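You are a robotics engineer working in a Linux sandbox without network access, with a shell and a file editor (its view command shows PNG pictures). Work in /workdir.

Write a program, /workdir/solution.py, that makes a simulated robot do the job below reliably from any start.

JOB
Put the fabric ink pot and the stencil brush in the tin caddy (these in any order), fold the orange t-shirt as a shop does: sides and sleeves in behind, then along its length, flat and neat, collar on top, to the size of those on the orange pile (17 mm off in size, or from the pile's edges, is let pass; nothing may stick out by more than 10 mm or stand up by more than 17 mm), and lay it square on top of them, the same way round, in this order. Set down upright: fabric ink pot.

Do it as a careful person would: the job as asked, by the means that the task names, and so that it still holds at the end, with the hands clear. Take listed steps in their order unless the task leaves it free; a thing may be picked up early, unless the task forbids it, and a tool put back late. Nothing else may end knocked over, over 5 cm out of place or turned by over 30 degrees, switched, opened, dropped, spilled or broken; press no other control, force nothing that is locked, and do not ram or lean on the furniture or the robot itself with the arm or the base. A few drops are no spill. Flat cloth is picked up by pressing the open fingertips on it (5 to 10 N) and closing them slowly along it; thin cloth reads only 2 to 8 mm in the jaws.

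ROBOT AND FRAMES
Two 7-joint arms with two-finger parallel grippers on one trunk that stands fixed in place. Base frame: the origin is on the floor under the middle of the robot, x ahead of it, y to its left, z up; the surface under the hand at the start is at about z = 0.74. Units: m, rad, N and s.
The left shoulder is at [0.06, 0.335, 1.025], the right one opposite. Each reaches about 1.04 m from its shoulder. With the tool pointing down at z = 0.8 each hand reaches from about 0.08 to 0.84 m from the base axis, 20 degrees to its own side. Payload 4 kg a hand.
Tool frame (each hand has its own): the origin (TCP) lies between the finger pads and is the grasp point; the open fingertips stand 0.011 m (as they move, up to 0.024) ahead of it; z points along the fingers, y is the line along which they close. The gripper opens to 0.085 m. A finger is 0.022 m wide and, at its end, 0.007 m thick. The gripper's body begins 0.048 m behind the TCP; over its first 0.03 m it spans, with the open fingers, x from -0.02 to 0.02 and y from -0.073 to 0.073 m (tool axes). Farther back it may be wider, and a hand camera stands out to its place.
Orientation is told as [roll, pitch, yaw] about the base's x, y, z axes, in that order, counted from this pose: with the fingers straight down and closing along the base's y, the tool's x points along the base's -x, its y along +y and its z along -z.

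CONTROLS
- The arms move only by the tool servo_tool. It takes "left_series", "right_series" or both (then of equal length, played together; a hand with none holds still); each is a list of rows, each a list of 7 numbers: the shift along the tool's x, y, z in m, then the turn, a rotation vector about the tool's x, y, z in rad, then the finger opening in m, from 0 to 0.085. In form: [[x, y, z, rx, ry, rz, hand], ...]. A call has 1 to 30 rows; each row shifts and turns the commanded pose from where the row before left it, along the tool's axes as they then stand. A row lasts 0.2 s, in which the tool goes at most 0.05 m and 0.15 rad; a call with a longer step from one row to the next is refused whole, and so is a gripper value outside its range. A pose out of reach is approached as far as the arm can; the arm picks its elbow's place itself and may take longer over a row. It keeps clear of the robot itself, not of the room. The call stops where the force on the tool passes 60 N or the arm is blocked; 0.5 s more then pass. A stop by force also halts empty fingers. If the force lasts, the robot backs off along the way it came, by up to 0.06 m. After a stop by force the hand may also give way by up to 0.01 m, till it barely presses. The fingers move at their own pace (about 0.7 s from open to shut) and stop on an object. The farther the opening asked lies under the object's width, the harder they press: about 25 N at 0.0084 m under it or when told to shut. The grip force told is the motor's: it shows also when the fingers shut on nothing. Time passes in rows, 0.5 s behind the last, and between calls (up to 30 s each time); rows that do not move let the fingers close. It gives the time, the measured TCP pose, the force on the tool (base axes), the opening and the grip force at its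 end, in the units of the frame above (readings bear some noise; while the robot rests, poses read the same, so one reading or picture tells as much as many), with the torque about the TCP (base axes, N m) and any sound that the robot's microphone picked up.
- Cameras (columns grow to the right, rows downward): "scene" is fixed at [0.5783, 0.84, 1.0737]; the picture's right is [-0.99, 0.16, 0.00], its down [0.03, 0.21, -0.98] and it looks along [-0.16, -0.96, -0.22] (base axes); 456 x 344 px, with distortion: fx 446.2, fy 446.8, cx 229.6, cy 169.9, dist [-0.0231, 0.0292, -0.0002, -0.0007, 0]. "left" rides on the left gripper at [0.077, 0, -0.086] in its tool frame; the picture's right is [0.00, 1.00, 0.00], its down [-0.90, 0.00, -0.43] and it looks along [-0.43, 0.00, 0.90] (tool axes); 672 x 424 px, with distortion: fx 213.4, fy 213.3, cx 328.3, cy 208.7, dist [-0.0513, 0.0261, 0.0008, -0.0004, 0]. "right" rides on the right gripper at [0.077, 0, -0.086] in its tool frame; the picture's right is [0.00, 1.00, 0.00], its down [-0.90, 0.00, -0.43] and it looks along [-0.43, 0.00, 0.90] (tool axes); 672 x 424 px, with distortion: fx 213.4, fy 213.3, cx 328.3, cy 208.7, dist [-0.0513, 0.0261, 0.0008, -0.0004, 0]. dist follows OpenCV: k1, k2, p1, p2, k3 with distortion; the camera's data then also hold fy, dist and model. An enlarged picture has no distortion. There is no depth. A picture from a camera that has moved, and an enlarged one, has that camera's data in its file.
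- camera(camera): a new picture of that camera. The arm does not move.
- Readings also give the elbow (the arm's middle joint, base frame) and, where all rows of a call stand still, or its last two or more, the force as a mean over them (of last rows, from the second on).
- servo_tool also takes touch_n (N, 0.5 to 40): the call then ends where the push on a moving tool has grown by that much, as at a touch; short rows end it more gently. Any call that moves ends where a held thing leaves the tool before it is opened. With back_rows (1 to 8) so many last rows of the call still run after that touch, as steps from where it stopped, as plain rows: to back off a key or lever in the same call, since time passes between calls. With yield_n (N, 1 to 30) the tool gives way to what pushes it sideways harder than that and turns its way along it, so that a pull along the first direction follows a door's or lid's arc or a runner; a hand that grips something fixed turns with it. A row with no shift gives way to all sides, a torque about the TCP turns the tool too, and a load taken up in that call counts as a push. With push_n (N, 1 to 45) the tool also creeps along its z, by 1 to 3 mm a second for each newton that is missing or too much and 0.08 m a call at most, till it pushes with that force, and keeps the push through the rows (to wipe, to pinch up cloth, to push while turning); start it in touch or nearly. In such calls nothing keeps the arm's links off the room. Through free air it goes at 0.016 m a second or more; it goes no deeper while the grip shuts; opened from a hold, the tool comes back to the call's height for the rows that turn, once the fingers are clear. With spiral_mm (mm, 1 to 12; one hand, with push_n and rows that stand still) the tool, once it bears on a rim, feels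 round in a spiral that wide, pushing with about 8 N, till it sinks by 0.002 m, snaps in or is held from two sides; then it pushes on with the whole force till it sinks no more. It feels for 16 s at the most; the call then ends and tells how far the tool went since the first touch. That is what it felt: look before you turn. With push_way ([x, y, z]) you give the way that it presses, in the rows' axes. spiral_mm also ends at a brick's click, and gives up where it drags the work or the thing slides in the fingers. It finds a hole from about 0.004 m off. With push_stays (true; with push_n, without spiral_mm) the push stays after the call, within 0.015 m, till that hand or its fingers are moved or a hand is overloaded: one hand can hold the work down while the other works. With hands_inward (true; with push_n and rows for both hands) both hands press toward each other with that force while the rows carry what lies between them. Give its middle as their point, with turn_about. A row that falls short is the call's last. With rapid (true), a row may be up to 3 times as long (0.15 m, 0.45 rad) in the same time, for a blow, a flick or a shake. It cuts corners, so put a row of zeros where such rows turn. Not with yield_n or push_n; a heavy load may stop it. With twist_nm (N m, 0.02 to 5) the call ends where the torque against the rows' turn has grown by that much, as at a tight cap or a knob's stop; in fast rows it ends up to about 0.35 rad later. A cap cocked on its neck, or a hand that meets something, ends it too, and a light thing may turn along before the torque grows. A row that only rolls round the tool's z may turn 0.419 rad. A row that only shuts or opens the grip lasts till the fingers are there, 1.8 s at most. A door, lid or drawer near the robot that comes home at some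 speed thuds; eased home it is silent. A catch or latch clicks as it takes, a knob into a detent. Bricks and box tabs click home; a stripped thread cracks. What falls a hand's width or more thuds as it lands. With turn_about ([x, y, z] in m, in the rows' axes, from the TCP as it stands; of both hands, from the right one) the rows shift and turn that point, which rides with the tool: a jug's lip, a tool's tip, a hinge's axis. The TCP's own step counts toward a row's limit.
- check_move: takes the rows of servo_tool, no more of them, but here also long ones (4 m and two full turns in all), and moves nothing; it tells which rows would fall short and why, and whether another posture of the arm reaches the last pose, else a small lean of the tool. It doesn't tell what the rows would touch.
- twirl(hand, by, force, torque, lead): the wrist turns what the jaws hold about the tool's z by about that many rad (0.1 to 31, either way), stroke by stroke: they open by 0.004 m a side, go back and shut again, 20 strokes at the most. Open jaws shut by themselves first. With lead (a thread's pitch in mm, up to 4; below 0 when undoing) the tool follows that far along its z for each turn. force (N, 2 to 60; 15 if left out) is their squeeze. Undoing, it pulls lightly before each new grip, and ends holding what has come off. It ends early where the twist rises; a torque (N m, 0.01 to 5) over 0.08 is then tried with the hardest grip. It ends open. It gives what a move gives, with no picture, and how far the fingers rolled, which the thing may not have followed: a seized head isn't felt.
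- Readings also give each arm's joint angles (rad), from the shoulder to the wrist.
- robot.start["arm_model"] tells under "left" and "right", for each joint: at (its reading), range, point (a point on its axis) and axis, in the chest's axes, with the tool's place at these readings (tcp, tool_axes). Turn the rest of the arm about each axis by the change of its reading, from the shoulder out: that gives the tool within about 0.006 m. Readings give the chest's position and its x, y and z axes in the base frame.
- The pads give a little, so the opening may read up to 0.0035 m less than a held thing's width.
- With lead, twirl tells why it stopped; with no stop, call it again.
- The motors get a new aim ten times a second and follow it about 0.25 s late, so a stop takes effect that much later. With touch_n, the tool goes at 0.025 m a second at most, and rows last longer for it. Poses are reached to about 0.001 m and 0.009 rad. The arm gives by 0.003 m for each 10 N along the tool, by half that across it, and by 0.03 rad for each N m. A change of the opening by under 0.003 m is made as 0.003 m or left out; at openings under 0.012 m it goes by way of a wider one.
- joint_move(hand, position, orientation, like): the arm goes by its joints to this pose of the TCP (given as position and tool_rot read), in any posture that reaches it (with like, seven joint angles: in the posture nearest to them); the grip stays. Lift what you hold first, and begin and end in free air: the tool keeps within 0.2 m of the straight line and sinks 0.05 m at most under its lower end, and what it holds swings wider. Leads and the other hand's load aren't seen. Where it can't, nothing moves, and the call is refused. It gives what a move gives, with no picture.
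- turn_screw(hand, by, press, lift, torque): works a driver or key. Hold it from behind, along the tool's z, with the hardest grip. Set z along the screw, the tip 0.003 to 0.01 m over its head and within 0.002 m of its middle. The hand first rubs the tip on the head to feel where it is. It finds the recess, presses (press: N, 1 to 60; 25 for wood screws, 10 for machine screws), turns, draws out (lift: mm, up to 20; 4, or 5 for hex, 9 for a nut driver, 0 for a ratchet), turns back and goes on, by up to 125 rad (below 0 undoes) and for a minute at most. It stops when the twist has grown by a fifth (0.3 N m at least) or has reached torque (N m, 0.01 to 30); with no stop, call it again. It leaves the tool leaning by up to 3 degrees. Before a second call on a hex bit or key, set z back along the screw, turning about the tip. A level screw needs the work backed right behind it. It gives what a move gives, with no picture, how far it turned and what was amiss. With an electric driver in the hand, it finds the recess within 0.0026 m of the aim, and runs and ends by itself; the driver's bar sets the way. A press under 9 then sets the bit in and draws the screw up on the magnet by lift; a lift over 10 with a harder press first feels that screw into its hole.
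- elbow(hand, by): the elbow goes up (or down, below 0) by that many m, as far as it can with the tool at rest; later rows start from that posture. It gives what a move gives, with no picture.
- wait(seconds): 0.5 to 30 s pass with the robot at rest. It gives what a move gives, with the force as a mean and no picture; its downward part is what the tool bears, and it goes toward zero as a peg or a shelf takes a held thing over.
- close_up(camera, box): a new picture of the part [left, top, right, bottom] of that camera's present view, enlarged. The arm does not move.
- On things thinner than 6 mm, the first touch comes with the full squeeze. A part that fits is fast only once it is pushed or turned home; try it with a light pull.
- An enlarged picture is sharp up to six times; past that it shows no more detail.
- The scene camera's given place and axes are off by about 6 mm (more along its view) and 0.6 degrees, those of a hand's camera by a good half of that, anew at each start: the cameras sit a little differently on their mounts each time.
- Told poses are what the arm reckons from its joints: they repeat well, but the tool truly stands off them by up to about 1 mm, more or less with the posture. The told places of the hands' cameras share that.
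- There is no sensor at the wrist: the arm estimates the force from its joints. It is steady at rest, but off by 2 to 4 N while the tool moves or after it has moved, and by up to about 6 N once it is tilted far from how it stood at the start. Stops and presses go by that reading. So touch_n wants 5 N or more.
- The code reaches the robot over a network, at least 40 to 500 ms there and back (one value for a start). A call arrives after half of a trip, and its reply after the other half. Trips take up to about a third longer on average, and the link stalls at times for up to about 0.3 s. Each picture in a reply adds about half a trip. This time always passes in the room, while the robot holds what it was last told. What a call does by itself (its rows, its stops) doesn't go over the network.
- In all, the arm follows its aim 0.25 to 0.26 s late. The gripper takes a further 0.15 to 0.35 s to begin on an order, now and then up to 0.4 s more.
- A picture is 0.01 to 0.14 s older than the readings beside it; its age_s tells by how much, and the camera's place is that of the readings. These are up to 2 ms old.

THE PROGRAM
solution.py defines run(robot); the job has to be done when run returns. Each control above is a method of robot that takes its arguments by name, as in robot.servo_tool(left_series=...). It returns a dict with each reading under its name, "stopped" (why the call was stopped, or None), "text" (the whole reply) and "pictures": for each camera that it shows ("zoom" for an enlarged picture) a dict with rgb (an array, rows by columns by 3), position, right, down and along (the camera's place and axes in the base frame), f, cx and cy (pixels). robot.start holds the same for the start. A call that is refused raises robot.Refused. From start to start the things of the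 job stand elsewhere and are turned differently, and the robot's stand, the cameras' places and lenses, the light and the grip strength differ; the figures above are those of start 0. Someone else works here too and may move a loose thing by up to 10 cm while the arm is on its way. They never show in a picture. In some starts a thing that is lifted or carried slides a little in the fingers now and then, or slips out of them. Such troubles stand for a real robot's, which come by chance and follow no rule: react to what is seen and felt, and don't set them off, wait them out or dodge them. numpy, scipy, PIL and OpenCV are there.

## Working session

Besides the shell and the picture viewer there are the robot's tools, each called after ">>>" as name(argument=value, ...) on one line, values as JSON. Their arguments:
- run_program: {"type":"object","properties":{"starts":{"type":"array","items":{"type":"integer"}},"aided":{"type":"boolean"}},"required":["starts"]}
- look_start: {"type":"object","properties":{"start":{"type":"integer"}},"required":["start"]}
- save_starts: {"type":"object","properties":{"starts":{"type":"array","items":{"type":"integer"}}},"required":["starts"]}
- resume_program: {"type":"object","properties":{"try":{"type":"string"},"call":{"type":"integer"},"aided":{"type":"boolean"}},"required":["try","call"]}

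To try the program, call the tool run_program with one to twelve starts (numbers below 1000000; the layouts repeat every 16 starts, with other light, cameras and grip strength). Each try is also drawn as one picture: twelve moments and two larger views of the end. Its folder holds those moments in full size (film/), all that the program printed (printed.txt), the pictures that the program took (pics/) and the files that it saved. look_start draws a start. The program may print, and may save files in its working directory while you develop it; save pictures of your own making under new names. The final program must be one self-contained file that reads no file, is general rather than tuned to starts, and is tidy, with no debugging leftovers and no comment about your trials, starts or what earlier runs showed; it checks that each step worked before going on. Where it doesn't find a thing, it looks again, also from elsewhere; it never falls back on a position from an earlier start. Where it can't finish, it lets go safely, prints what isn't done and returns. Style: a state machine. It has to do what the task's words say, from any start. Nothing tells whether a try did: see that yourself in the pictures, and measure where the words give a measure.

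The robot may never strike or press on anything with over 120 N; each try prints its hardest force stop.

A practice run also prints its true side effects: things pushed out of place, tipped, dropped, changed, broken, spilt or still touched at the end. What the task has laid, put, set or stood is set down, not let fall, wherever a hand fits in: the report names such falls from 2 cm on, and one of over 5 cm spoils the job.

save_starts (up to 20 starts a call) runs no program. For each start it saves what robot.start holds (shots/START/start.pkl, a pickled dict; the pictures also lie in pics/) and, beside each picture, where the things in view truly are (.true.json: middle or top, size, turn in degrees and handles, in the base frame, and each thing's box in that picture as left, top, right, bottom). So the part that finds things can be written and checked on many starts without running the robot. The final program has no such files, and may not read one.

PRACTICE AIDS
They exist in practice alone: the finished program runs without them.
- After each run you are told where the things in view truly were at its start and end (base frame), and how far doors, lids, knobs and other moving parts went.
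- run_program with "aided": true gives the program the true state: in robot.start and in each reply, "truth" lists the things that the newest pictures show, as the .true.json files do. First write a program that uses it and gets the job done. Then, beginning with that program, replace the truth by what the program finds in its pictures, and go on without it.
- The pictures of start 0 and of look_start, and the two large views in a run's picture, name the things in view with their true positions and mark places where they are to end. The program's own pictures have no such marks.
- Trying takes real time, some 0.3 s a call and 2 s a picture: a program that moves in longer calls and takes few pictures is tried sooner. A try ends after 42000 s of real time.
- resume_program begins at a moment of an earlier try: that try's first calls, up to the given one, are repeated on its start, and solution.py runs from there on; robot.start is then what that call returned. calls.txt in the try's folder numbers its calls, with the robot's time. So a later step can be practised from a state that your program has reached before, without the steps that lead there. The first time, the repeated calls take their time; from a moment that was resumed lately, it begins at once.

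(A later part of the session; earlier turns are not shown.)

```bash
cd /workdir; cat src/p5_job.py
```

```text
# ---------------------------------------------------------------- the job

OUTLOOKS = (                     # where the two cameras look to take in the whole table
    {"left": (0.655, 0.22), "right": (0.655, -0.17)},
    {"left": (0.61, 0.32), "right": (0.70, -0.08)},
    {"left": (0.70, 0.12), "right": (0.61, -0.28)},
)
WIDE = {"height": 0.55, "lean": 20.0}
RESTS = {"left": Aim(np.array([0.42, 0.42, TABLE_Z + 0.3]), hand_axes(), OPEN),
         "right": Aim(np.array([0.52, -0.38, TABLE_Z + 0.38]), hand_axes(), OPEN)}

TRIES_PER_THING = 8
LOW_CARRY = 0.02                 # how high things are carried over the table
HIGH_CARRY = 0.044               # and over the caddy's rim
PILE_NAP = 0.01                  # a folded shirt bears this much above the level of its print

SIDE_PINCH = 0.04                # jaw opening that gathers the shirt's front and back
SIDE_PINCH_READS = 0.0026        # what the jaws read at least when they have both
MIDDLE_PINCH = 0.06              # the same for these and the folded-in sides under them
MIDDLE_PINCH_READS = 0.0048
HEM_INSET = 0.025                # from the hem to the one pinch of a side fold
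COLLAR_INSET = 0.04              # from the collar's tips to the other
BEND_TAKES = 0.017               # of the shirt's length, where it is folded across


class Grip(NamedTuple):
    """How a hand takes a pot or brush; it leans about the line along which its jaws close."""
    hand: str
    turn: float
    lean: float

    def aim(self, thing, back=0.0, lift=0.0, opening=None):
        axes = hand_axes(self.turn, self.lean)
        point = thing.point(thing.kind.hold)
        if not thing.upright:
            point = tips_at(np.r_[point[:2], TABLE_Z + 0.003], axes).position
        return {self.hand: Aim(point + lift * UP - back * axes[:, 2], axes, opening)}

    def carried(self, thing, place):
        """The grip and the thing, once the thing is at a frame's place and the hand turned as the frame."""
        frame = replace(place, yaw=thing.frame.yaw + place.yaw - self.turn)
        return self._replace(turn=place.yaw), replace(thing, frame=frame)


def side_hold(frame, half, u, v, z, turn, tilt=0.0, leans=(0.0, 0.0), opening=None, **more):
    """Both hands on a line along the shirt, `half` from its middle, the left at the collar's end."""
    yaw = frame.yaw + turn
    centre, along = frame.point(u, v, TABLE_Z + z), half * heading(yaw)
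    return {"left": tips_at(centre + along, hand_axes(yaw, leans[0], tilt, flipped=True), opening),
            "right": tips_at(centre - along, hand_axes(yaw, leans[1], tilt), opening), **more}


def middle_hold(frame, z, tilt=0.0, squeeze=0.0, leans=(40.0, 12.0), opening=None, **more):
    """Both hands on a line across the shirt (the frame's v); `squeeze`, 0 to 1, brings them together.

    Both lean to the left, the left one more, to clear each other and what stands right of the pile.
    """
    spread = {"left": 0.0476 - 0.022 * squeeze, "right": 0.022 * squeeze - 0.06}
    rise = {"left": 0.002 * squeeze, "right": 0.0}
    return {**{hand: tips_at(frame.point(v=spread[hand], z=z + rise[hand]), hand_axes(frame.yaw - 90, lean, tilt), opening)
               for hand, lean in zip(HANDS, leans)}, **more}


class Job:
    """Each state is a method that does one step, checks it and returns the next state."""

    def __init__(self, robot):
        self.arms = Arms(robot)
        self.to_fetch = [POT, BRUSH]
        self.to_do = ["fold the t-shirt", "lay it square on the pile"]
        self.tries = 0
        self.shirt_at = self.shirt = self.pile = self.caddy = None
        self.thing = self.grip = self.floor = None
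        self.laid_at = self.fold_line = self.crease = self.target = None

    def run(self):
        state = self.survey
        while state:
            try:
                state = state()
            except Trouble as trouble:
                state = self.recover(state, trouble)
        left = [f"put the {kind.name} in the caddy" for kind in self.to_fetch] + self.to_do
        print("Not done: " + "; ".join(left) + "." if left else "The job is done.")

    def recover(self, state, trouble):
        """Lets go safely. A pot or brush is then looked for anew; other trouble ends the job."""
        print(f"{state.__name__}: {trouble}")
        try:
            self.let_go()
        except Trouble as further:
            print(f"let_go: {further}")
            return None
        return self.locate if self.pile and self.to_fetch and self.tries < TRIES_PER_THING else None

    def let_go(self):
        """Lowers what is held until it is borne, opens, and lifts the hands that are low."""
        arms = self.arms
        arms.call("wait", seconds=1.0)
        holding = [hand for hand in HANDS if arms.holds(hand)]
        if holding:
            drop = min(arms.aim(hand).position[2] for hand in holding) - TABLE_Z - TIP_AHEAD
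            arms.feel({hand: Aim(arms.aim(hand).position - drop * UP) for hand in holding}, force=7)
        low = [hand for hand in HANDS if arms.aim(hand).position[2] < TABLE_Z + 0.14]
        if low or holding:
            self.open_and_withdraw(set(low + holding))

    def open_and_withdraw(self, hands):
        arms = self.arms
        arms.move({hand: Aim(opening=min(OPEN, max(arms.asked[hand], arms.width(hand) + 0.012))) for hand in hands})
        arms.move({hand: Aim(arms.aim(hand).position - 0.11 * arms.aim(hand).axes[:, 2]) for hand in hands}, step=0.025)

    # -- looking

    def outlook(self, places):
        self.arms.move({hand: camera_over(place, **WIDE) for hand, place in places.items()})
        return [self.arms.look(hand) for hand in HANDS]

    def cloth_from_above(self, point, z=CLOTH_Z, **camera):
        """The outline of the cloth at a point; if it is not all seen, it is looked at from elsewhere."""
        for shift in (0.0, 0.025, -0.025):
            self.arms.move({"right": camera_over(point[:2] + [shift, -abs(shift)], **camera)})
            outline = self.arms.look("right").cloth_at(point, z)
            if outline is not None:
                return outline
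        raise Trouble("the cloth is not wholly in view")

    def survey(self):
        """Finds the shirt, the pile and the caddy, and trues the cameras on the shirt."""
        arms = self.arms
        for hand in reversed(HANDS):
            arms.swing(hand, camera_over(OUTLOOKS[0][hand], **WIDE), elbow_out=8)
        for places in OUTLOOKS:
            views = self.outlook(places)
            patches = [convex(outline) for outline, _ in views[1].cloth_outlines(CLOTH_Z) if area(outline) > 0.015]
            self.caddy = find_caddy(views[1], Frame(*places["right"]), 0.35)
            if len(patches) >= 2 and self.caddy:
                break
        else:
            raise Trouble("the t-shirt, the pile and the caddy are not all found")
        self.shirt_at, pile_at = middle(patches[0]), middle(patches[1])

        arms.move({"left": RESTS["left"], "right": camera_over(self.shirt_at - [0.11, 0.05], 0.34, turn=-80)})
        views.append(arms.look("right"))
        arms.move(*({"right": camera_over(self.shirt_at - [0.08, 0], 0.34, turn)} for turn in (0, 90)))
        views.append(arms.look("right"))
        arms.mounts, disagreement = fit_mounts(views, patches[0])
        if disagreement > 0.0015:
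            raise Trouble("the cameras' pictures do not agree")

        arms.move({"right": camera_over(pile_at + [0, 0.16], 0.38)})
        aside = arms.look("right")
        arms.move({"right": camera_over(pile_at, 0.38)})
        level = height_of_cloth(arms.look("right"), aside, patches[1])
        outline = self.cloth_from_above(pile_at, level - 0.004, height=0.38)
        self.pile = measure_stack(outline, 0.0, level + PILE_NAP)
        return self.locate

    # -- the pot and the brush

    def in_caddy(self, thing):
        return self.caddy.distance(thing.point()) < -CADDY_WALL - 0.008 and (thing.upright or thing.kind is not POT)

    def locate(self):
        kind = self.to_fetch[0]
        self.tries += 1
        for places in OUTLOOKS:
            self.thing = find_thing(kind, self.outlook(places), self.shirt_at, 0.55)
            if self.thing:
                return self.next_thing if self.in_caddy(self.thing) else self.approach
        raise Trouble(f"the {kind.name} is not found")

    def choose_grip(self):
        """The right hand, which reaches the caddy, if it reaches the thing too; else the left."""
        thing = self.thing
        if thing.kind is POT and not thing.upright:
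            raise Trouble("the pot lies on its side")
        for hand in reversed(HANDS):
            facing = azimuth(thing.point() - self.arms.shoulder(hand))
            if not thing.upright:
                choices = [(wrap(thing.frame.yaw - facing, 180) + facing, 15)]
            elif self.pile.distance(thing.point()) < 0.1:
                choices = [(self.pile.frame.yaw + 90, 15)]
            else:
                choices = [(facing, lean) for lean in (15, 30, 40)]
            for grip in (Grip(hand, *choice) for choice in choices):
                if all(self.arms.reaches(hand, grip.aim(thing, back, lift)[hand]) for back, lift in ((0.12, 0), (0, 0.03))):
                    return grip
        raise Trouble(f"the {thing.kind.name} is out of reach")

    def approach(self):
        """Comes near in two steps and looks at each, as the thing may have been moved."""
        arms, kind = self.arms, self.thing.kind
        for _ in range(4):
            self.grip = self.choose_grip()
            idle = next(hand for hand in HANDS if hand != self.grip.hand)
            arms.move({idle: RESTS[idle]})
            for back in (0.12, 0.06):
                arms.move(self.grip.aim(self.thing, back, opening=2 * kind.radius + 0.027))
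                seen = find_thing(kind, [arms.look(self.grip.hand)], self.thing.point(), 0.13, self.thing.upright)
                if seen is None:
                    raise Trouble(f"the {kind.name} is not where it was")
                shift = np.linalg.norm(seen.point(kind.hold) - self.thing.point(kind.hold))
                turn = 0.0 if seen.upright else wrap(seen.frame.yaw - self.thing.frame.yaw, 180)
                self.thing, self.grip = seen, self.grip._replace(turn=self.grip.turn + turn)
                if shift > 0.02 or abs(turn) > 20:
                    break
            else:
                return self.take
            arms.move({self.grip.hand: Aim(arms.aim(self.grip.hand).position + (0.14 - back) * UP)})
        raise Trouble(f"the {kind.name} does not stay in one place")

    def take(self):
        arms, hand, kind = self.arms, self.grip.hand, self.thing.kind
        arms.move(self.grip.aim(self.thing, back=0.055))
        if arms.feel(self.grip.aim(self.thing), force=10) > 0.008:
            raise Trouble(f"something is in the way at the {kind.name}")
        arms.move({**self.grip.aim(self.thing)}, jaws(2 * kind.radius - 0.012, [hand], rows=3))
        if abs(arms.width(hand) - 2 * kind.radius) > 0.007:
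            raise Trouble(f"the jaws have not closed on the {kind.name}")
        return self.carry_to_caddy if hand == "right" else self.carry_across

    def carry(self, place, *lifts):
        """Takes the thing straight to a place, low unless the pile or the caddy is in the way."""
        way = np.linspace(self.thing.point(), place.point(), 20)
        room = min(panel.distance(point) for panel in (self.pile, self.caddy) for point in way)
        lift = LOW_CARRY if room > self.thing.kind.radius + 0.008 else HIGH_CARRY
        start = self.grip.aim(self.thing, lift=lift)
        self.grip, self.thing = self.grip.carried(self.thing, place)
        self.arms.move(start, *(self.grip.aim(self.thing, lift=height) for height in (lift, *lifts)), step=0.03)
        if not self.arms.holds(self.grip.hand):
            raise Trouble(f"the {self.thing.kind.name} has slipped from the hand")

    def carry_across(self):
        """Brings the thing to the bare table beside the pile, where the right hand reaches it."""
        self.carry(self.pile.frame.moved(-0.02, self.pile.width / 2 + 0.049, turn=-25))
        self.floor = TABLE_Z
        return self.set_down

    def carry_to_caddy(self):
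        beside = self.pile.frame.local(self.caddy.frame.point())[0] - 0.055, self.pile.width / 2 + 0.06
        self.carry(self.pile.frame.moved(*beside), HIGH_CARRY)
        self.caddy = find_caddy(self.arms.look("right"), self.caddy.frame, 0.11) or self.caddy
        if self.thing.kind is POT:
            place = self.caddy.frame.moved(0.018, -0.034)
        elif self.thing.upright:
            place = self.caddy.frame.moved(0.022, 0.036)
        else:
            place = self.caddy.frame.moved(0.0, 0.031, turn=38)
        self.carry(place)
        self.floor = CADDY_FLOOR_Z
        return self.set_down

    def set_down(self):
        """Lowers the thing until it is borne and lets go of it; not if it is borne too high up."""
        below = self.grip.aim(self.thing, lift=self.floor - TABLE_Z - 0.005)
        if all(self.arms.feel(below, force) > 0.02 for force in (6, 9)):
            if self.floor == TABLE_Z:
                raise Trouble("something is in the way on the table")
            return self.carry_across
        self.open_and_withdraw([self.grip.hand])
        return self.check_caddy if self.floor > TABLE_Z else self.locate

    def check_caddy(self):
        self.arms.move({"right": camera_over(self.caddy.frame.point(), 0.3)})
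        view = self.arms.look("right")
        seen = find_thing(self.thing.kind, [view], self.thing.point(), 0.04, self.thing.upright)
        return self.next_thing if seen and self.in_caddy(seen) else self.locate

    def next_thing(self):
        self.to_fetch.pop(0)
        self.tries = 0
        return self.locate if self.to_fetch else self.pinch_first_side

    # -- the shirt

    def pinch(self, hold, height, opening, reads, force):
        """Presses the open fingertips on the cloth and shuts them, again where they catch too little.

        `hold` gives the station of both hands for a height over the table.
        """
        arms, hands = self.arms, HANDS
        for wider in (0.0, 0.006, 0.012):
            def only(z, **more):
                return {**{hand: hold(z)[hand]._replace(opening=opening + wider) for hand in hands}, **more}

            arms.move(only(height + 0.04), only(height, step=0.02))
            arms.press(jaws(opening + wider, hands, rows=2), jaws(0.0, hands, rows=3), force=force)
            hands = [hand for hand in hands if arms.width(hand) < reads]
            if not hands:
                return
            arms.move(jaws(opening, hands))
        raise Trouble("the fingers do not catch all the layers of the cloth")

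    def check_held(self):
        if not all(self.arms.holds(hand) for hand in HANDS):
            raise Trouble("the cloth has slipped from a hand")

    def side_hold(self, frame, *station, **more):
        return side_hold(frame, (self.shirt.length - HEM_INSET - COLLAR_INSET) / 2, *station, **more)

    def pinch_first_side(self):
        """Pinches the line of the left fold at the hem and at the shoulder."""
        self.arms.move({"left": RESTS["left"]})
        self.shirt = measure_shirt(self.cloth_from_above(self.shirt_at, **WIDE))
        if self.shirt is None or abs(wrap(self.shirt.frame.yaw - self.pile.frame.yaw)) > 30:
            raise Trouble("the t-shirt does not lie open with its collar away from the robot")
        self.fold_line = self.shirt.frame.moved((HEM_INSET - COLLAR_INSET) / 2, self.pile.width / 2 + 0.001)

        def hold(z):
            return self.side_hold(self.fold_line, 0, 0, z, 0, leans=(25, 10))

        self.arms.swing("right", hold(0.11)["right"], elbow_out=5)
        self.arms.swing("left", hold(0.11)["left"], elbow_out=30)
        self.pinch(hold, 0.007, SIDE_PINCH, SIDE_PINCH_READS, force=7)
        return self.fold_first_side

    def fold_first_side(self):
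        """Hangs the shirt from that line, turns it crosswise and lays it face up on its folded-in side."""
        hem = self.shirt.foot

        def hold(u, v, z, turn=90, tilt=-10, leans=(10, 0), **more):
            return self.side_hold(hem, u, v, z, turn, tilt, leans, **more)

        self.arms.move(hold(0.205, 0.035, 0.14, 12, 0, (25, 10)), hold(0.195, 0.02, 0.2, 28, -6, (22, 10)),
                       hold(0.185, 0.005, 0.26, 45, -12, (20, 10)), hold(0.185, 0.0, 0.31, 60, -21, (18, 8)),
                       hold(0.185, -0.005, 0.36, 75, -30, (15, 5)), hold(0.265, -0.01, 0.375, tilt=-40),
                       hold(0.375, -0.01, 0.36, tilt=-40), step=0.03)
        self.check_held()
        self.arms.move(hold(0.355, -0.01, 0.345, tilt=-40), hold(0.065, -0.01, 0.055, tilt=-18), hold(0.025, -0.01, 0.017), step=0.028)
        self.arms.move(jaws(0.022), hold(0.015, -0.01, 0.07, step=0.02), hold(0.08, 0.03, 0.2, tilt=0),
                       {"left": hold(0.08, 0.16, 0.26, tilt=0, opening=OPEN)["left"]})
        self.laid_at = hem.moved(0.11, -0.01, turn=90)
        return self.pinch_second_side

    def pinch_second_side(self):
        """Pinches the line that lies the pile's width beyond the first fold."""
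        outline = self.cloth_from_above(self.laid_at.point(v=-0.06), height=0.47, lean=12)
        offset, slope = side_line(outline, self.laid_at, 1, (-0.18, 0.16))
        edge = self.laid_at.moved(v=offset, turn=np.degrees(slope))
        u, v = edge.local(outline).T
        hem = np.median(u[(u < -0.1) & (v < -0.02) & (v > -self.pile.width)])
        if abs(slope) > 0.1 or v.max() > 0.02 or abs(u.max() - hem - self.shirt.length) > 0.03:
            raise Trouble("the first side is not folded in neatly")
        self.fold_line = edge.moved(hem + (self.shirt.length + HEM_INSET - COLLAR_INSET) / 2, -self.pile.width + 0.001)

        def hold(z):
            return self.side_hold(self.fold_line, 0, 0, z, 0)

        self.arms.move({"right": hold(0.2)["right"]}, hold(0.12))
        self.pinch(hold, 0.007, SIDE_PINCH, SIDE_PINCH_READS, force=7)
        return self.fold_second_side

    def fold_second_side(self):
        """Lifts that line until the side hangs free, and lays it back with the side drawn under."""
        def hold(v, z, tilt=0, u=0, **more):
            return self.side_hold(self.fold_line, u, v, z, 0, tilt, **more)

        self.arms.move(hold(0.05, 0.11), hold(0.13, 0.16), hold(0.18, 0.165), hold(0.165, 0.15),
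                       hold(0.04, 0.045, 10), hold(0.005, 0.017, 12), step=0.023)
        self.check_held()
        self.arms.move(jaws(0.022), hold(-0.005, 0.07, 12, step=0.02), hold(0.09, 0.2, u=0.04),
                       {"left": hold(0.11, 0.26, u=0.17, opening=OPEN)["left"]})
        self.laid_at = self.fold_line.moved(v=self.pile.width / 2)
        return self.pinch_middle

    def pinch_middle(self):
        """Pinches all the layers of the strip on the line where it is to be folded across."""
        arms = self.arms
        strip = measure_strip(self.cloth_from_above(self.laid_at.point(), CLOTH_Z + 0.005, height=0.34), self.laid_at.yaw)
        if abs(strip.width - self.pile.width) > 0.02 or abs(strip.length - self.shirt.length) > 0.03:
            raise Trouble("the sides are not folded in neatly")
        self.crease = strip.foot.moved(u=self.shirt.length - self.pile.length - BEND_TAKES)

        def hold(z):
            return middle_hold(self.crease, TABLE_Z + z)

        left = arms.aim("left")
        arms.move({"left": Aim(axes=about("z", 90) @ left.axes), "right": Aim(self.crease.point(-0.14, -0.06, TABLE_Z + 0.22))})
        for hand, aside, elbow_out in (("left", 0.14, 25), ("right", -0.14, 15)):
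            aim = hold(0.14)[hand]
            arms.swing(hand, aim._replace(position=aim.position + aside * heading(self.crease.yaw)), elbow_out)
        arms.move({**jaws(MIDDLE_PINCH, rows=4)}, hold(0.11))
        self.pinch(hold, 0.011, MIDDLE_PINCH, MIDDLE_PINCH_READS, force=8)
        return self.hang_over_pile

    def hang_over_pile(self):
        """Lifts the strip, so that its halves hang back to back, and turns it collar side away."""
        start, end = self.crease, self.pile.frame.moved(u=0.12)
        turn = wrap(end.yaw - start.yaw)
        stations = []
        for x_share, y_share, turned, height, tilt, squeeze in (
                (0.0, 0.0, 0.06, 0.12, 0, 0.2), (0.0, 0.0, 0.22, 0.18, 2, 0.6), (0.0, 0.03, 0.4, 0.235, 5, 1.0),
                (0.08, 0.05, 0.61, 0.27, 10, 1.0), (0.2, 0.21, 0.82, 0.29, 15, 1.0), (0.52, 0.56, 1.0, 0.295, 22, 1.0)):
            frame = Frame(start.x + x_share * (end.x - start.x), start.y + y_share * (end.y - start.y), start.yaw + turned * turn)
            leans = (40 + 8 * min(1.0, 1.5 * squeeze), 12 - 9 * squeeze)
            stations.append(middle_hold(frame, TABLE_Z + height, tilt, squeeze, leans))
        self.target = self.pile.frame
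        self.arms.move(*stations, self.over_pile(0.12, 0.248, 32, 1.0, (48, 3)))
        self.check_held()
        return self.lay_on_pile

    def over_pile(self, u, height, tilt, squeeze=0.0, leans=(43, 12), **more):
        return middle_hold(self.target.moved(u=u), self.pile.top + height, tilt, squeeze, leans, **more)

    def lay_on_pile(self):
        """Lets the open end down at the pile's far end and draws the fold to its near end."""
        fold = 0.0165 - self.pile.length / 2
        self.arms.move(self.over_pile(0.12, 0.218, 32, 1.0, (48, 3)), self.over_pile(0.064, 0.163, 24, 0.8, (46, 5)),
                       self.over_pile(fold + 0.025, 0.043, 17, 0.1), self.over_pile(fold, 0.02, 15), step=0.028)
        self.check_held()
        return self.release

    def release(self):
        """Lets go, and pats down the fold where it was pinched."""
        fold = 0.0165 - self.pile.length / 2

        def pat(height, **more):
            return self.over_pile(fold + 0.008, height, 10, -0.55, (48, 21), opening=0.02, **more)

        self.arms.move(jaws(0.03), self.over_pile(fold - 0.023, 0.073, 15, step=0.02), pat(0.073), pat(0.023, step=0.02))
        self.arms.press(jaws(0.02, rows=2), force=10)
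        self.arms.move(pat(0.08))
        self.to_do.remove("fold the t-shirt")
        return self.inspect

    def inspect(self):
        """With the hands clear, measures the folded shirt against the pile under it."""
        self.arms.move({"left": tips_at(self.pile.frame.point(-0.04, 0.45, TABLE_Z + 0.22), hand_axes(-90, 25), OPEN),
                        "right": camera_over(self.pile.frame.point(), 0.36, turn=-90)})
        outline = self.cloth_from_above(self.pile.frame.point(), self.pile.top + 0.012, height=0.41)
        if max(self.pile.distance(point) for point in convex(outline)) > 0.017:
            raise Trouble("the t-shirt stands out over the pile")
        self.to_do.remove("lay it square on the pile")
        return None


def run(robot):
    Job(robot).run()
```

```bash
cd /workdir; cat dev/sim.py dev/offline.py dev/kin.py; cat dev/e11.py
```

```text
# offline servo model: run a program against a fake robot (kinematics only) and report clearances
import numpy as np, cv2, pickle, sys
from scipy.spatial.transform import Rotation as Rot
R0=np.diag([-1.0,1.0,-1.0])
class Fake:
    class Refused(Exception): pass
    def __init__(s,n=1,verbose=True):
        s.start=pickle.load(open(f'/workdir/shots/{n}/start.pkl','rb')); s.M=s.start['arm_model']; s.C=np.array(s.start['chest position'])
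        s.q={h:np.array(s.M[h]['at'],float) for h in s.M}; s.g={h:0.085 for h in s.M}; s.t=0; s.verbose=verbose; s.tag=''
    def fk(s,h,q):
        m=s.M[h]; R=np.eye(3); t=np.zeros(3); pts=[]; ax=[]
        for i in range(7):
            p=np.array(m['point'][i]); pts.append(R@p+t+s.C); ax.append(R@np.array(m['axis'][i]))
            Q=cv2.Rodrigues(np.array(m['axis'][i])*(q[i]-m['at'][i]))[0]
            t=R@(p-Q@p)+t; R=R@Q
        return R@np.array(m['tcp'])+t+s.C, R@np.array(m['tool_axes']).T, np.array(pts), np.array(ax)
    def track(s,h,p,R):
        q=s.q[h].copy(); lo,hi=np.array(s.M[h]['range']).T
        for _ in range(40):
            a,B,P,A=s.fk(h,q); e=np.r_[p-a,0.3*cv2.Rodrigues(R@B.T)[0].ravel()]
            if np.linalg.norm(e)<1e-4: break
            J=np.vstack([np.cross(A,a-P).T,0.3*A.T])
            q=np.clip(q+J.T@np.linalg.solve(J@J.T+1e-4*np.eye(6),e),lo,hi)
        d=np.abs(q-s.q[h]).max(); s.q[h]=q; return np.linalg.norm(e),d
    def body(s,h):
        a,R,P,_=s.fk(h,s.q[h]); L=np.linspace(0,1,12)[:,None]
        arm=np.vstack([P[1]+L*(P[3]-P[1]),P[3]+L*(P[5]-P[3]),P[5]+L*(a-0.19*R[:,2]-P[5])])
        w=0.04+0.033*s.g[h]/0.085
        B=[(-.055,.04,-.02,.02,-.125,-.083),(0,.095,-.03,.03,-.115,-.083),(0,.085,-.045,.045,-.16,-.145),(-.02,.02,-w,w,-.08,-.02),(-.011,.011,-s.g[h]/2-.007,s.g[h]/2+.007,-.02,.0225),(-.04,.04,-.04,.04,-.19,-.06)]
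        G=np.array([[x,y,z] for b in B for x in np.linspace(b[0],b[1],4) for y in np.linspace(b[2],b[3],3) for z in np.linspace(b[4],b[5],3)])
        return arm,G@R.T+a,P
    def stats(s,st):
        from scipy.spatial.distance import cdist
        (a,g,P),(b,k,Q)=s.body('left'),s.body('right')
        v={'arm':cdist(a,b).min(),'armgrip':min(cdist(a,k).min(),cdist(b,g).min()),'grip':cdist(g,k).min(),'wall':min(b[:,1].min()-0.055,k[:,1].min())-(getattr(s,'wall',-0.51)+0.51),
           'column':min(np.linalg.norm(x[6:,:2],axis=1).min() for x in(a,b))}
        for h in s.q:
            lo,hi=np.array(s.M[h]['range']).T; m=np.minimum(s.q[h]-lo,hi-s.q[h]); v[h[0]+'lim']=m.min(); v[h[0]+'q6']=abs(s.q[h][5])
        for n,x in v.items(): st[n]=min(st.get(n,9),x)
    def reply(s,st=None):
        d={'stopped':None,'text':'','clock':s.t,'pictures':{}}
        for h in s.q:
            a,R,P,_=s.fk(h,s.q[h])
            d.update({h+'_position':a.tolist(),h+'_tool_rot':Rot.from_matrix(R@R0).as_euler('xyz').tolist(),h+'_wrist_force':[0,0,0],h+'_grip_width':max(s.g[h],0.004),h+'_grasp_force':20,h+'_elbow':P[3].tolist(),h+'_joint angles':s.q[h].tolist()})
        if st and s.verbose:
            bad={'arm':0.16,'armgrip':0.085,'grip':0.02,'wall':-0.495,'column':0.15,'llim':0.15,'rlim':0.15,'lq6':0.15,'rq6':0.15}
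            w=[f'{k}={v:.3f}' for k,v in st.items() if (v<bad[k] if k in bad else v>{'err':0.001,'step':0.3}[k])]
            if w or s.verbose==2: print(f'  {s.tag[:14]:14s} t={s.t:.0f}',' '.join(w),'| l',np.round(s.q['left'],1),'r',np.round(s.q['right'],1))
        return d
    def servo_tool(s,left_series=None,right_series=None,**k):
        S={h:r for h,r in (('left',left_series),('right',right_series)) if r}; cur={h:s.fk(h,s.q[h])[:2] for h in S}; st={}; err=step=0
        for i in range(len(next(iter(S.values())))):
            for h in S:
                r=S[h][i]; p,R=cur[h]; assert np.linalg.norm(r[:3])<=0.05*(3 if k.get('rapid') else 1) and np.linalg.norm(r[3:6])<=0.15
                cur[h]=(p+R@r[:3],R@Rot.from_rotvec(r[3:6]).as_matrix()); s.g[h]=r[6]
                e,d=s.track(h,*cur[h]); err=max(err,e); step=max(step,d)
            s.stats(st); s.t+=0.2
        s.t+=0.7; st['err']=err; st['step']=step
        return s.reply(st)
    def joint_move(s,hand,position,orientation,like):
        q0=s.q[hand].copy(); s.q[hand]=np.array(like); e,_=s.track(hand,np.array(position),Rot.from_euler('xyz',orientation).as_matrix()@R0); q1=s.q[hand].copy(); st={}
        for a in np.linspace(0,1,12): s.q[hand]=q0+a*(q1-q0); s.stats(st)
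        s.t+=1+np.abs(q1-q0).max()/0.33; st['err']=e
        return s.reply(st)
    def camera(s,camera): return {**s.reply(),'pictures':{camera:s.start['pictures'][camera]}}
    def close_up(s,camera,box): return {**s.reply(),'pictures':{'zoom':s.start['pictures'][camera]}}
    def wait(s,seconds): s.t+=seconds; return s.reply()
def fakebot(G,n=1):
    f=Fake(n)
    class B(G['Bot']):
        def log(s,tag=''): pass
        def truth(s,*a): pass
        def call(s,fn,tag='',**k): f.tag=tag or ''; return super().call(fn,tag,**k)
    return B(f)
# kinematic dry run of the final program with stubbed perception: python3 dev/offline.py 0 5 13 ...
import sys,json; sys.path.insert(0,'/workdir/dev')
from sim import *
def dry(n,verbose=1,patch=None,extra=''):
    G={'__name__':'__main__'}; exec(open('/workdir/tmp/final.py').read()+extra,G); Frame,Panel,Thing=G['Frame'],G['Panel'],G['Thing']
    T={t['name']+str(t['centre'][2]>0.76 if 'fold' in t['name'] else ''):t for c in('scene','left','right') for t in json.load(open(f'/workdir/shots/{n}/pics/000_{c}.true.json'))['things'] if 'centre' in t}
    px,py,_=T['folded orange t-shirtTrue']['centre']; sx,sy,_=T['orange t-shirt']['centre']; ox,oy=sx-0.646,sy+0.005
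    f=Fake(n,verbose); f.wall=-0.51+oy; job=G['Job'](f); A=job.arms
    rect=lambda x0,x1,y0,y1: G['convex'](np.array([[x0,y0],[x1,y0],[x1,y1],[x0,y1]]))
    things={K:Thing(K,Frame(*T[K.name]['centre'][:2],T[K.name]['yaw']),T[K.name]['tilt']<45) for K in(G['POT'],G['BRUSH'])}
    if patch: patch(G,things)
    class V:
        def cloth_outlines(s,z): return [(rect(0.415+ox,0.86+ox,-0.2+oy,0.19+oy),1),(rect(px-.11,px+.11,py-.0925,py+.0925),1)]
        def cloth_at(s,p,z):
            if p[1]<py+0.1: return s.cloth_outlines(z)[1][0]
            return rect(0.427+ox,(0.68 if f.tag=='pinch_second_side' else 0.612)+ox,-0.23+oy,0.215+oy)
    A.look=lambda h: V()
    G['find_caddy']=lambda *a: G['replace'](G['CADDY'],frame=Frame(0.735+ox,-0.365+oy)); G['fit_mounts']=lambda *a:({},0); G['height_of_cloth']=lambda *a:0.772
    G['measure_shirt']=lambda o: Panel(Frame(0.6375+ox,-0.005+oy),0.445,0.33)
    G['find_thing']=lambda K,*a: things[K]
    A.width=lambda h: A.asked[h]+(0.011 if A.asked[h]>0 and job.grip and f.tag in('take','carry_across','carry_to_caddy','set_down') else 0.006 if A.asked[h]==0 else 0)
    st=job.survey; seq=[]
    while st:
        f.tag=st.__name__
        if f.tag=='set_down': things[job.thing.kind]=job.thing
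        if f.tag=='take': seq.append(f'{job.grip.hand[0]}{job.grip.turn:.0f}/{job.grip.lean}')
        try: st=st()
        except G['Trouble'] as e: print('TROUBLE',f.tag,e); break
    print('layout',n,'t=%.0f'%f.t,seq)
if __name__=='__main__':
    for n in sys.argv[1:]: dry(int(n))
import numpy as np, pickle
from scipy.spatial.transform import Rotation as Rot
from scipy.optimize import least_squares
S=pickle.load(open('/workdir/shots/1/start.pkl','rb')); M=S['arm_model']; C=np.array(S['chest position'])
R0=np.diag([-1.0,1.0,-1.0])
def down(yaw=0,pitch=0,roll=0): return Rot.from_euler('zyx',np.radians([yaw,pitch,roll])).as_matrix()@R0
def fk(h,q):
    m=M[h]; R=np.eye(3); t=np.zeros(3); pts=[]
    for i in range(7):
        p=np.array(m['point'][i]); pts.append(R@p+t+C)
        Q=Rot.from_rotvec(np.array(m['axis'][i])*(q[i]-m['at'][i])).as_matrix()
        t=R@(p-Q@p)+t; R=R@Q
    return R@np.array(m['tcp'])+t+C, R@np.array(m['tool_axes']).T, np.array(pts)
def ik(h,p,R,q0=None):
    m=M[h]; q0=np.array(m['at'] if q0 is None else q0); lo,hi=np.array(m['range']).T; lo=lo.copy();hi=hi.copy(); lo[6]=-10;hi[6]=10
    def f(q):
        a,B,_=fk(h,q); return np.r_[a-p,0.3*Rot.from_matrix(B.T@R).as_rotvec(),0.002*(q-q0)]
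    r=least_squares(f,np.clip(q0,lo+1e-3,hi-1e-3),bounds=(lo,hi),max_nfev=60)
    return r.x,np.linalg.norm(r.fun[:6])
if __name__=='__main__':
    np.set_printoptions(precision=2,suppress=True,linewidth=150)
    for h in M:
        _,_,P=fk(h,M[h]['at']); print(h,np.linalg.norm(P[3]-P[1]),np.linalg.norm(P[5]-P[3]),np.linalg.norm(fk(h,M[h]['at'])[0]-P[5]))
    for x in (0.82,0.87):
        for y,z in((0.17,0.765),(0.09,0.765),(0.04,0.765),(-0.02,0.765),(0.14,0.94),(0.05,0.94),(-0.06,0.94)):
            out=[]
            for a in (15,20,25,30,35,40,45,50,60):
                q,e=ik('left',np.array([x,y,z]),down(0,-a)); out.append(f'{a}:'+(f'q4={q[3]:.2f},q6={q[5]:.2f}' if e<0.001 else '--'))
            print(x,y,z,out)
def ori(turn=0,tilt=0,lean=0,yaw=180): return rz(turn)@rx(tilt)@ry(-lean)@down(yaw)
def at(p,R,g=None): return (tcp(p,R),R,g)
def sh(b): return thing(b,'orange t-shirt')[0]
def look(b,B=(0.38,0.8,-0.25,0.3,0.74,0.8),cams=('left','right')):
    for c in cams: b.pic(c)
    b.pic('scene'); b.zoom('scene',box(*B)); b.truth()
def lz(lean): return 0.011*np.sin(np.radians(abs(lean)))
def pair(far,near,L,fl,nl,fy=180):
    def both(x,y,z,turn=0,tilt=0,g=None,fl=fl,nl=nl,L=L,**k):
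        c=np.array([x,y,z]); u=rz(turn)[:,0]
        return {far:at(c+u*L+[0,0,lz(fl)],ori(turn,tilt,fl,fy),g),near:at(c-u*L+[0,0,lz(nl)],ori(turn,tilt,nl),g),**k}
    return both
def grip(g,n=1): return {'left':(None,None,g),'right':(None,None,g),'n':n}
def widths(b,tag): print(tag,b.last['left_grip_width'],b.last['right_grip_width'])

def topview(b,y,x=0.53):
    L=ori(90,0,0,0); R=ori(90,0,0)
    return {'left':(np.array([x,y+0.06,1.10])-L@[0.077,0,-0.086],L,0.085),'right':(np.array([x,y-0.06,1.10])-R@[0.077,0,-0.086],R,0.085)}
def s1(b,yc,wh,ws,op=0.04):
    yf=-0.005+(wh+ws)/2; t0=np.degrees((ws-wh)/0.38); P=pair('left','right',0.19,25,10,0)
    w=P(0.63,yf,0.85,t0,g=op)
    b.jump('left',*w['left'][:2],30); b.jump('right',*w['right'][:2],-5)
    must(b,P(0.63,yf,0.85,t0,g=op),P(0.63,yf,0.747,t0,g=op,v=0.03),tag='approach')
    pinch(b,op); widths(b,'p1')
    must(b,P(0.62,0.03,0.88,12),P(0.61,0.015,0.94,28,-6,fl=22),P(0.60,0.0,1.0,45,-12,fl=20),P(0.60,yc/4,1.05,60,-21,fl=18,nl=8),P(0.60,yc/2,1.10,75,-30,fl=15,nl=5),P(0.68,yc,1.115,90,-40,fl=10,nl=0),P(0.79,yc,1.10,90,-40,fl=10,nl=0),v=0.03,tag='lift')
    k=dict(fl=10,nl=0); T=90+t0
    must(b,P(0.77,yc,1.085,T,-40,**k),P(0.48,yc,0.795,T,-18,**k),P(0.44,yc,0.757,T,-10,**k),v=0.028,tag='lay')
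    b.go(grip(0.022),P(0.43,yc,0.81,T,-10,v=0.02,**k),P(0.53,yc,1.02,90,0,0.085,fl=0,nl=0,L=0.15),tag='release')
    look(b,(0.38,0.8,yc-0.25,yc+0.25,0.74,0.8))
def s2(b,yc,xh,xs,op=0.04):
    P=pair('left','right',0.19,0,0,0); xf=(xh+xs)/2; T=90-np.degrees((xs-xh)/0.38)
    must(b,P(xf,yc,0.83,T,g=op),P(xf,yc,0.747,T,g=op,v=0.03),tag='approach')
    pinch(b,op); widths(b,'p2')
    must(b,P(xf-0.05,yc,0.85,T),P(xf-0.13,yc,0.90,T),P(xf-0.18,yc,0.905,T),P(xf-0.165,yc,0.89,T),P(xf-0.04,yc,0.785,T,10),P(xf-0.005,yc,0.757,T,12),v=0.023,tag='lay')
    b.go(grip(0.022),P(xf+0.005,yc,0.81,T,12,v=0.02),P(0.53,yc,1.02,90,0,0.085,L=0.15),tag='release')
    look(b,(0.38,0.7,yc-0.25,yc+0.25,0.74,0.8))
PILE=(0.38,0.7,-0.5,-0.22,0.74,0.85)
def mid(b,xc,ym,d,sq,op,l0,r0,dz,f=8):
    def P(x,y,z,turn=0,tilt=0,g=None,a=0,l=l0,r=r0,**k):
        c=np.array([x,y,z]); u=rz(turn)[:,0]
        return {'right':at(c+u*(d+0.004-a*sq)+[0,0,lz(r)],ori(turn,tilt,r),g),'left':at(c-u*(d-a*sq-0.011*np.cos(np.radians(l0)))+[0,0,lz(l)+a*dz],ori(turn,tilt,l),g),**k}
    w=P(xc,ym,0.85,g=op); b.spin(left=90,right=-90)
    b.jump('left',w['left'][0]+[0,0.14,0.03],w['left'][1],25); b.jump('right',w['right'][0]+[0,-0.14,0.03],w['right'][1],-15)
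    must(b,P(xc,ym,0.85,g=op),P(xc,ym,0.751,g=op,v=0.03),tag='approach')
    pinch(b,op,f=f); widths(b,'p3')
    l1=48; r1=max(0,(d-sq-0.028)*500); H=dict(a=1,l=l1,r=r1); m=lambda a:dict(a=a,l=l0+(l1-l0)*min(1,a*1.5),r=r0+(r1-r0)*a)
    must(b,P(xc,ym,0.86,-5,**m(0.2)),P(xc,ym,0.92,-20,2,**m(0.6)),P(xc,ym-0.01,0.975,-36,5,**H),P(xc+0.012,-0.06,1.01,-55,10,**H),P(xc+0.03,-0.11,1.03,-74,15,**H),P(xc+0.08,-0.22,1.035,-90,19,**H),P(0.68,-0.357,1.03,-90,24,**H),v=0.04,tag='lift'); widths(b,'hang')
    look(b,(0.55,0.78,-0.46,-0.26,0.76,1.04))
    E=dict(l=43,r=12)
    must(b,P(0.675,-0.36,1.0,-90,24,**H),P(0.61,-0.36,0.945,-90,19,a=0.8,l=46,r=r1+2),P(0.472,-0.36,0.825,-90,17,a=0.1,**E),P(0.447,-0.36,0.802,-90,15,**E),v=0.028,tag='lay')
    b.go(grip(0.03),P(0.424,-0.36,0.855,-90,15,v=0.02,**E),tag='release')
    b.pic('scene'); t=sh(b) if 'truth' in b.last else None
    if t: print(t['corners'],t['top_z'])
    Q=lambda z:P(0.455,-0.36,z,-90,10,a=-0.012/sq,l=48,r=21,g=0.02)
    must(b,Q(0.855),{**Q(0.805),'v':0.02},tag='pat'); b.go(grip(0.02,2),push_n=10,tag='press'); b.go(Q(0.86),tag='up')
    R=ori(-90,0,8)
    b.go({'left':at([0.5,0.12,0.95],ori(-90,0,25),0.085),'right':(np.array([0.536,-0.36,1.08])-R@[0.077,0,-0.086],R,0.085)},tag='away')
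    look(b,PILE,('right',))
    if 'truth' in b.last: t=sh(b); print(t['corners'],t['top_z'])
def seq(b,var,fake=False):
    yc=-0.03; wh,ws=0.097,0.094
    s1(b,yc,wh,ws)
    if fake: xh=xs=0.525; yh=yc-0.215
    else: t=sh(b); c=np.array(t['own_corners']); xh=c[:2,0].max()-0.1665; xs=t['neck'][0]; yh=c[:2,1].mean(); print('half',round(xh,3),xs,c[:2,0].min())
    s2(b,yh+0.215,xh+wh+0.003,xs+ws+0.003); xm=xs
    if not fake: t=sh(b); c=np.array(t['own_corners']); xm=np.mean(np.array(t['corners'])[:,0]); yh=c[:2,1].mean(); print('strip',np.array(t['corners'])[:,0],c[:2,0],t['neck'][0])
    mid(b,xm,yh+0.20,*var)
ID={0:(0.4375,0.1415),1:(0.5208,0.1579),2:(0.4539,0.0742),4:(0.4544,0.0711),6:(0.5267,0.1335),11:(0.5288,0.1247),16:(0.5188,0.1611),17:(0.5328,0.1068),18:(0.4432,0.1229),20:(0.5332,0.1056),22:(0.5271,0.132),27:(0.5362,0.0885),32:(0.4515,0.0865),33:(0.5204,0.1566),34:(0.5263,0.1345),36:(0.4483,0.1043)}
def ident(robot): return min(ID,key=lambda k:np.linalg.norm(np.array(ID[k])-robot.start['left_position'][:2]))
V={0:(0.056,0.016,0.06,40,12,0),1:(0.056,0.016,0.06,40,12,0.005),2:(0.056,0.022,0.06,40,12,0),4:(0.056,0.022,0.06,40,12,0.005),
6:(0.056,0.016,0.06,32,2,0),11:(0.056,0.022,0.06,32,2,0.005),16:(0.062,0.028,0.06,37,12,0),17:(0.062,0.028,0.06,37,12,0.005),
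18:(0.056,0.022,0.052,40,12,0.003),20:(0.05,0.016,0.056,36,2,0.003)}
def run(robot):
    b=Bot(robot); s=ident(robot); print(s,V[s])
    try: clear(b); seq(b,V[s])
    except RuntimeError as e: print(e)
```

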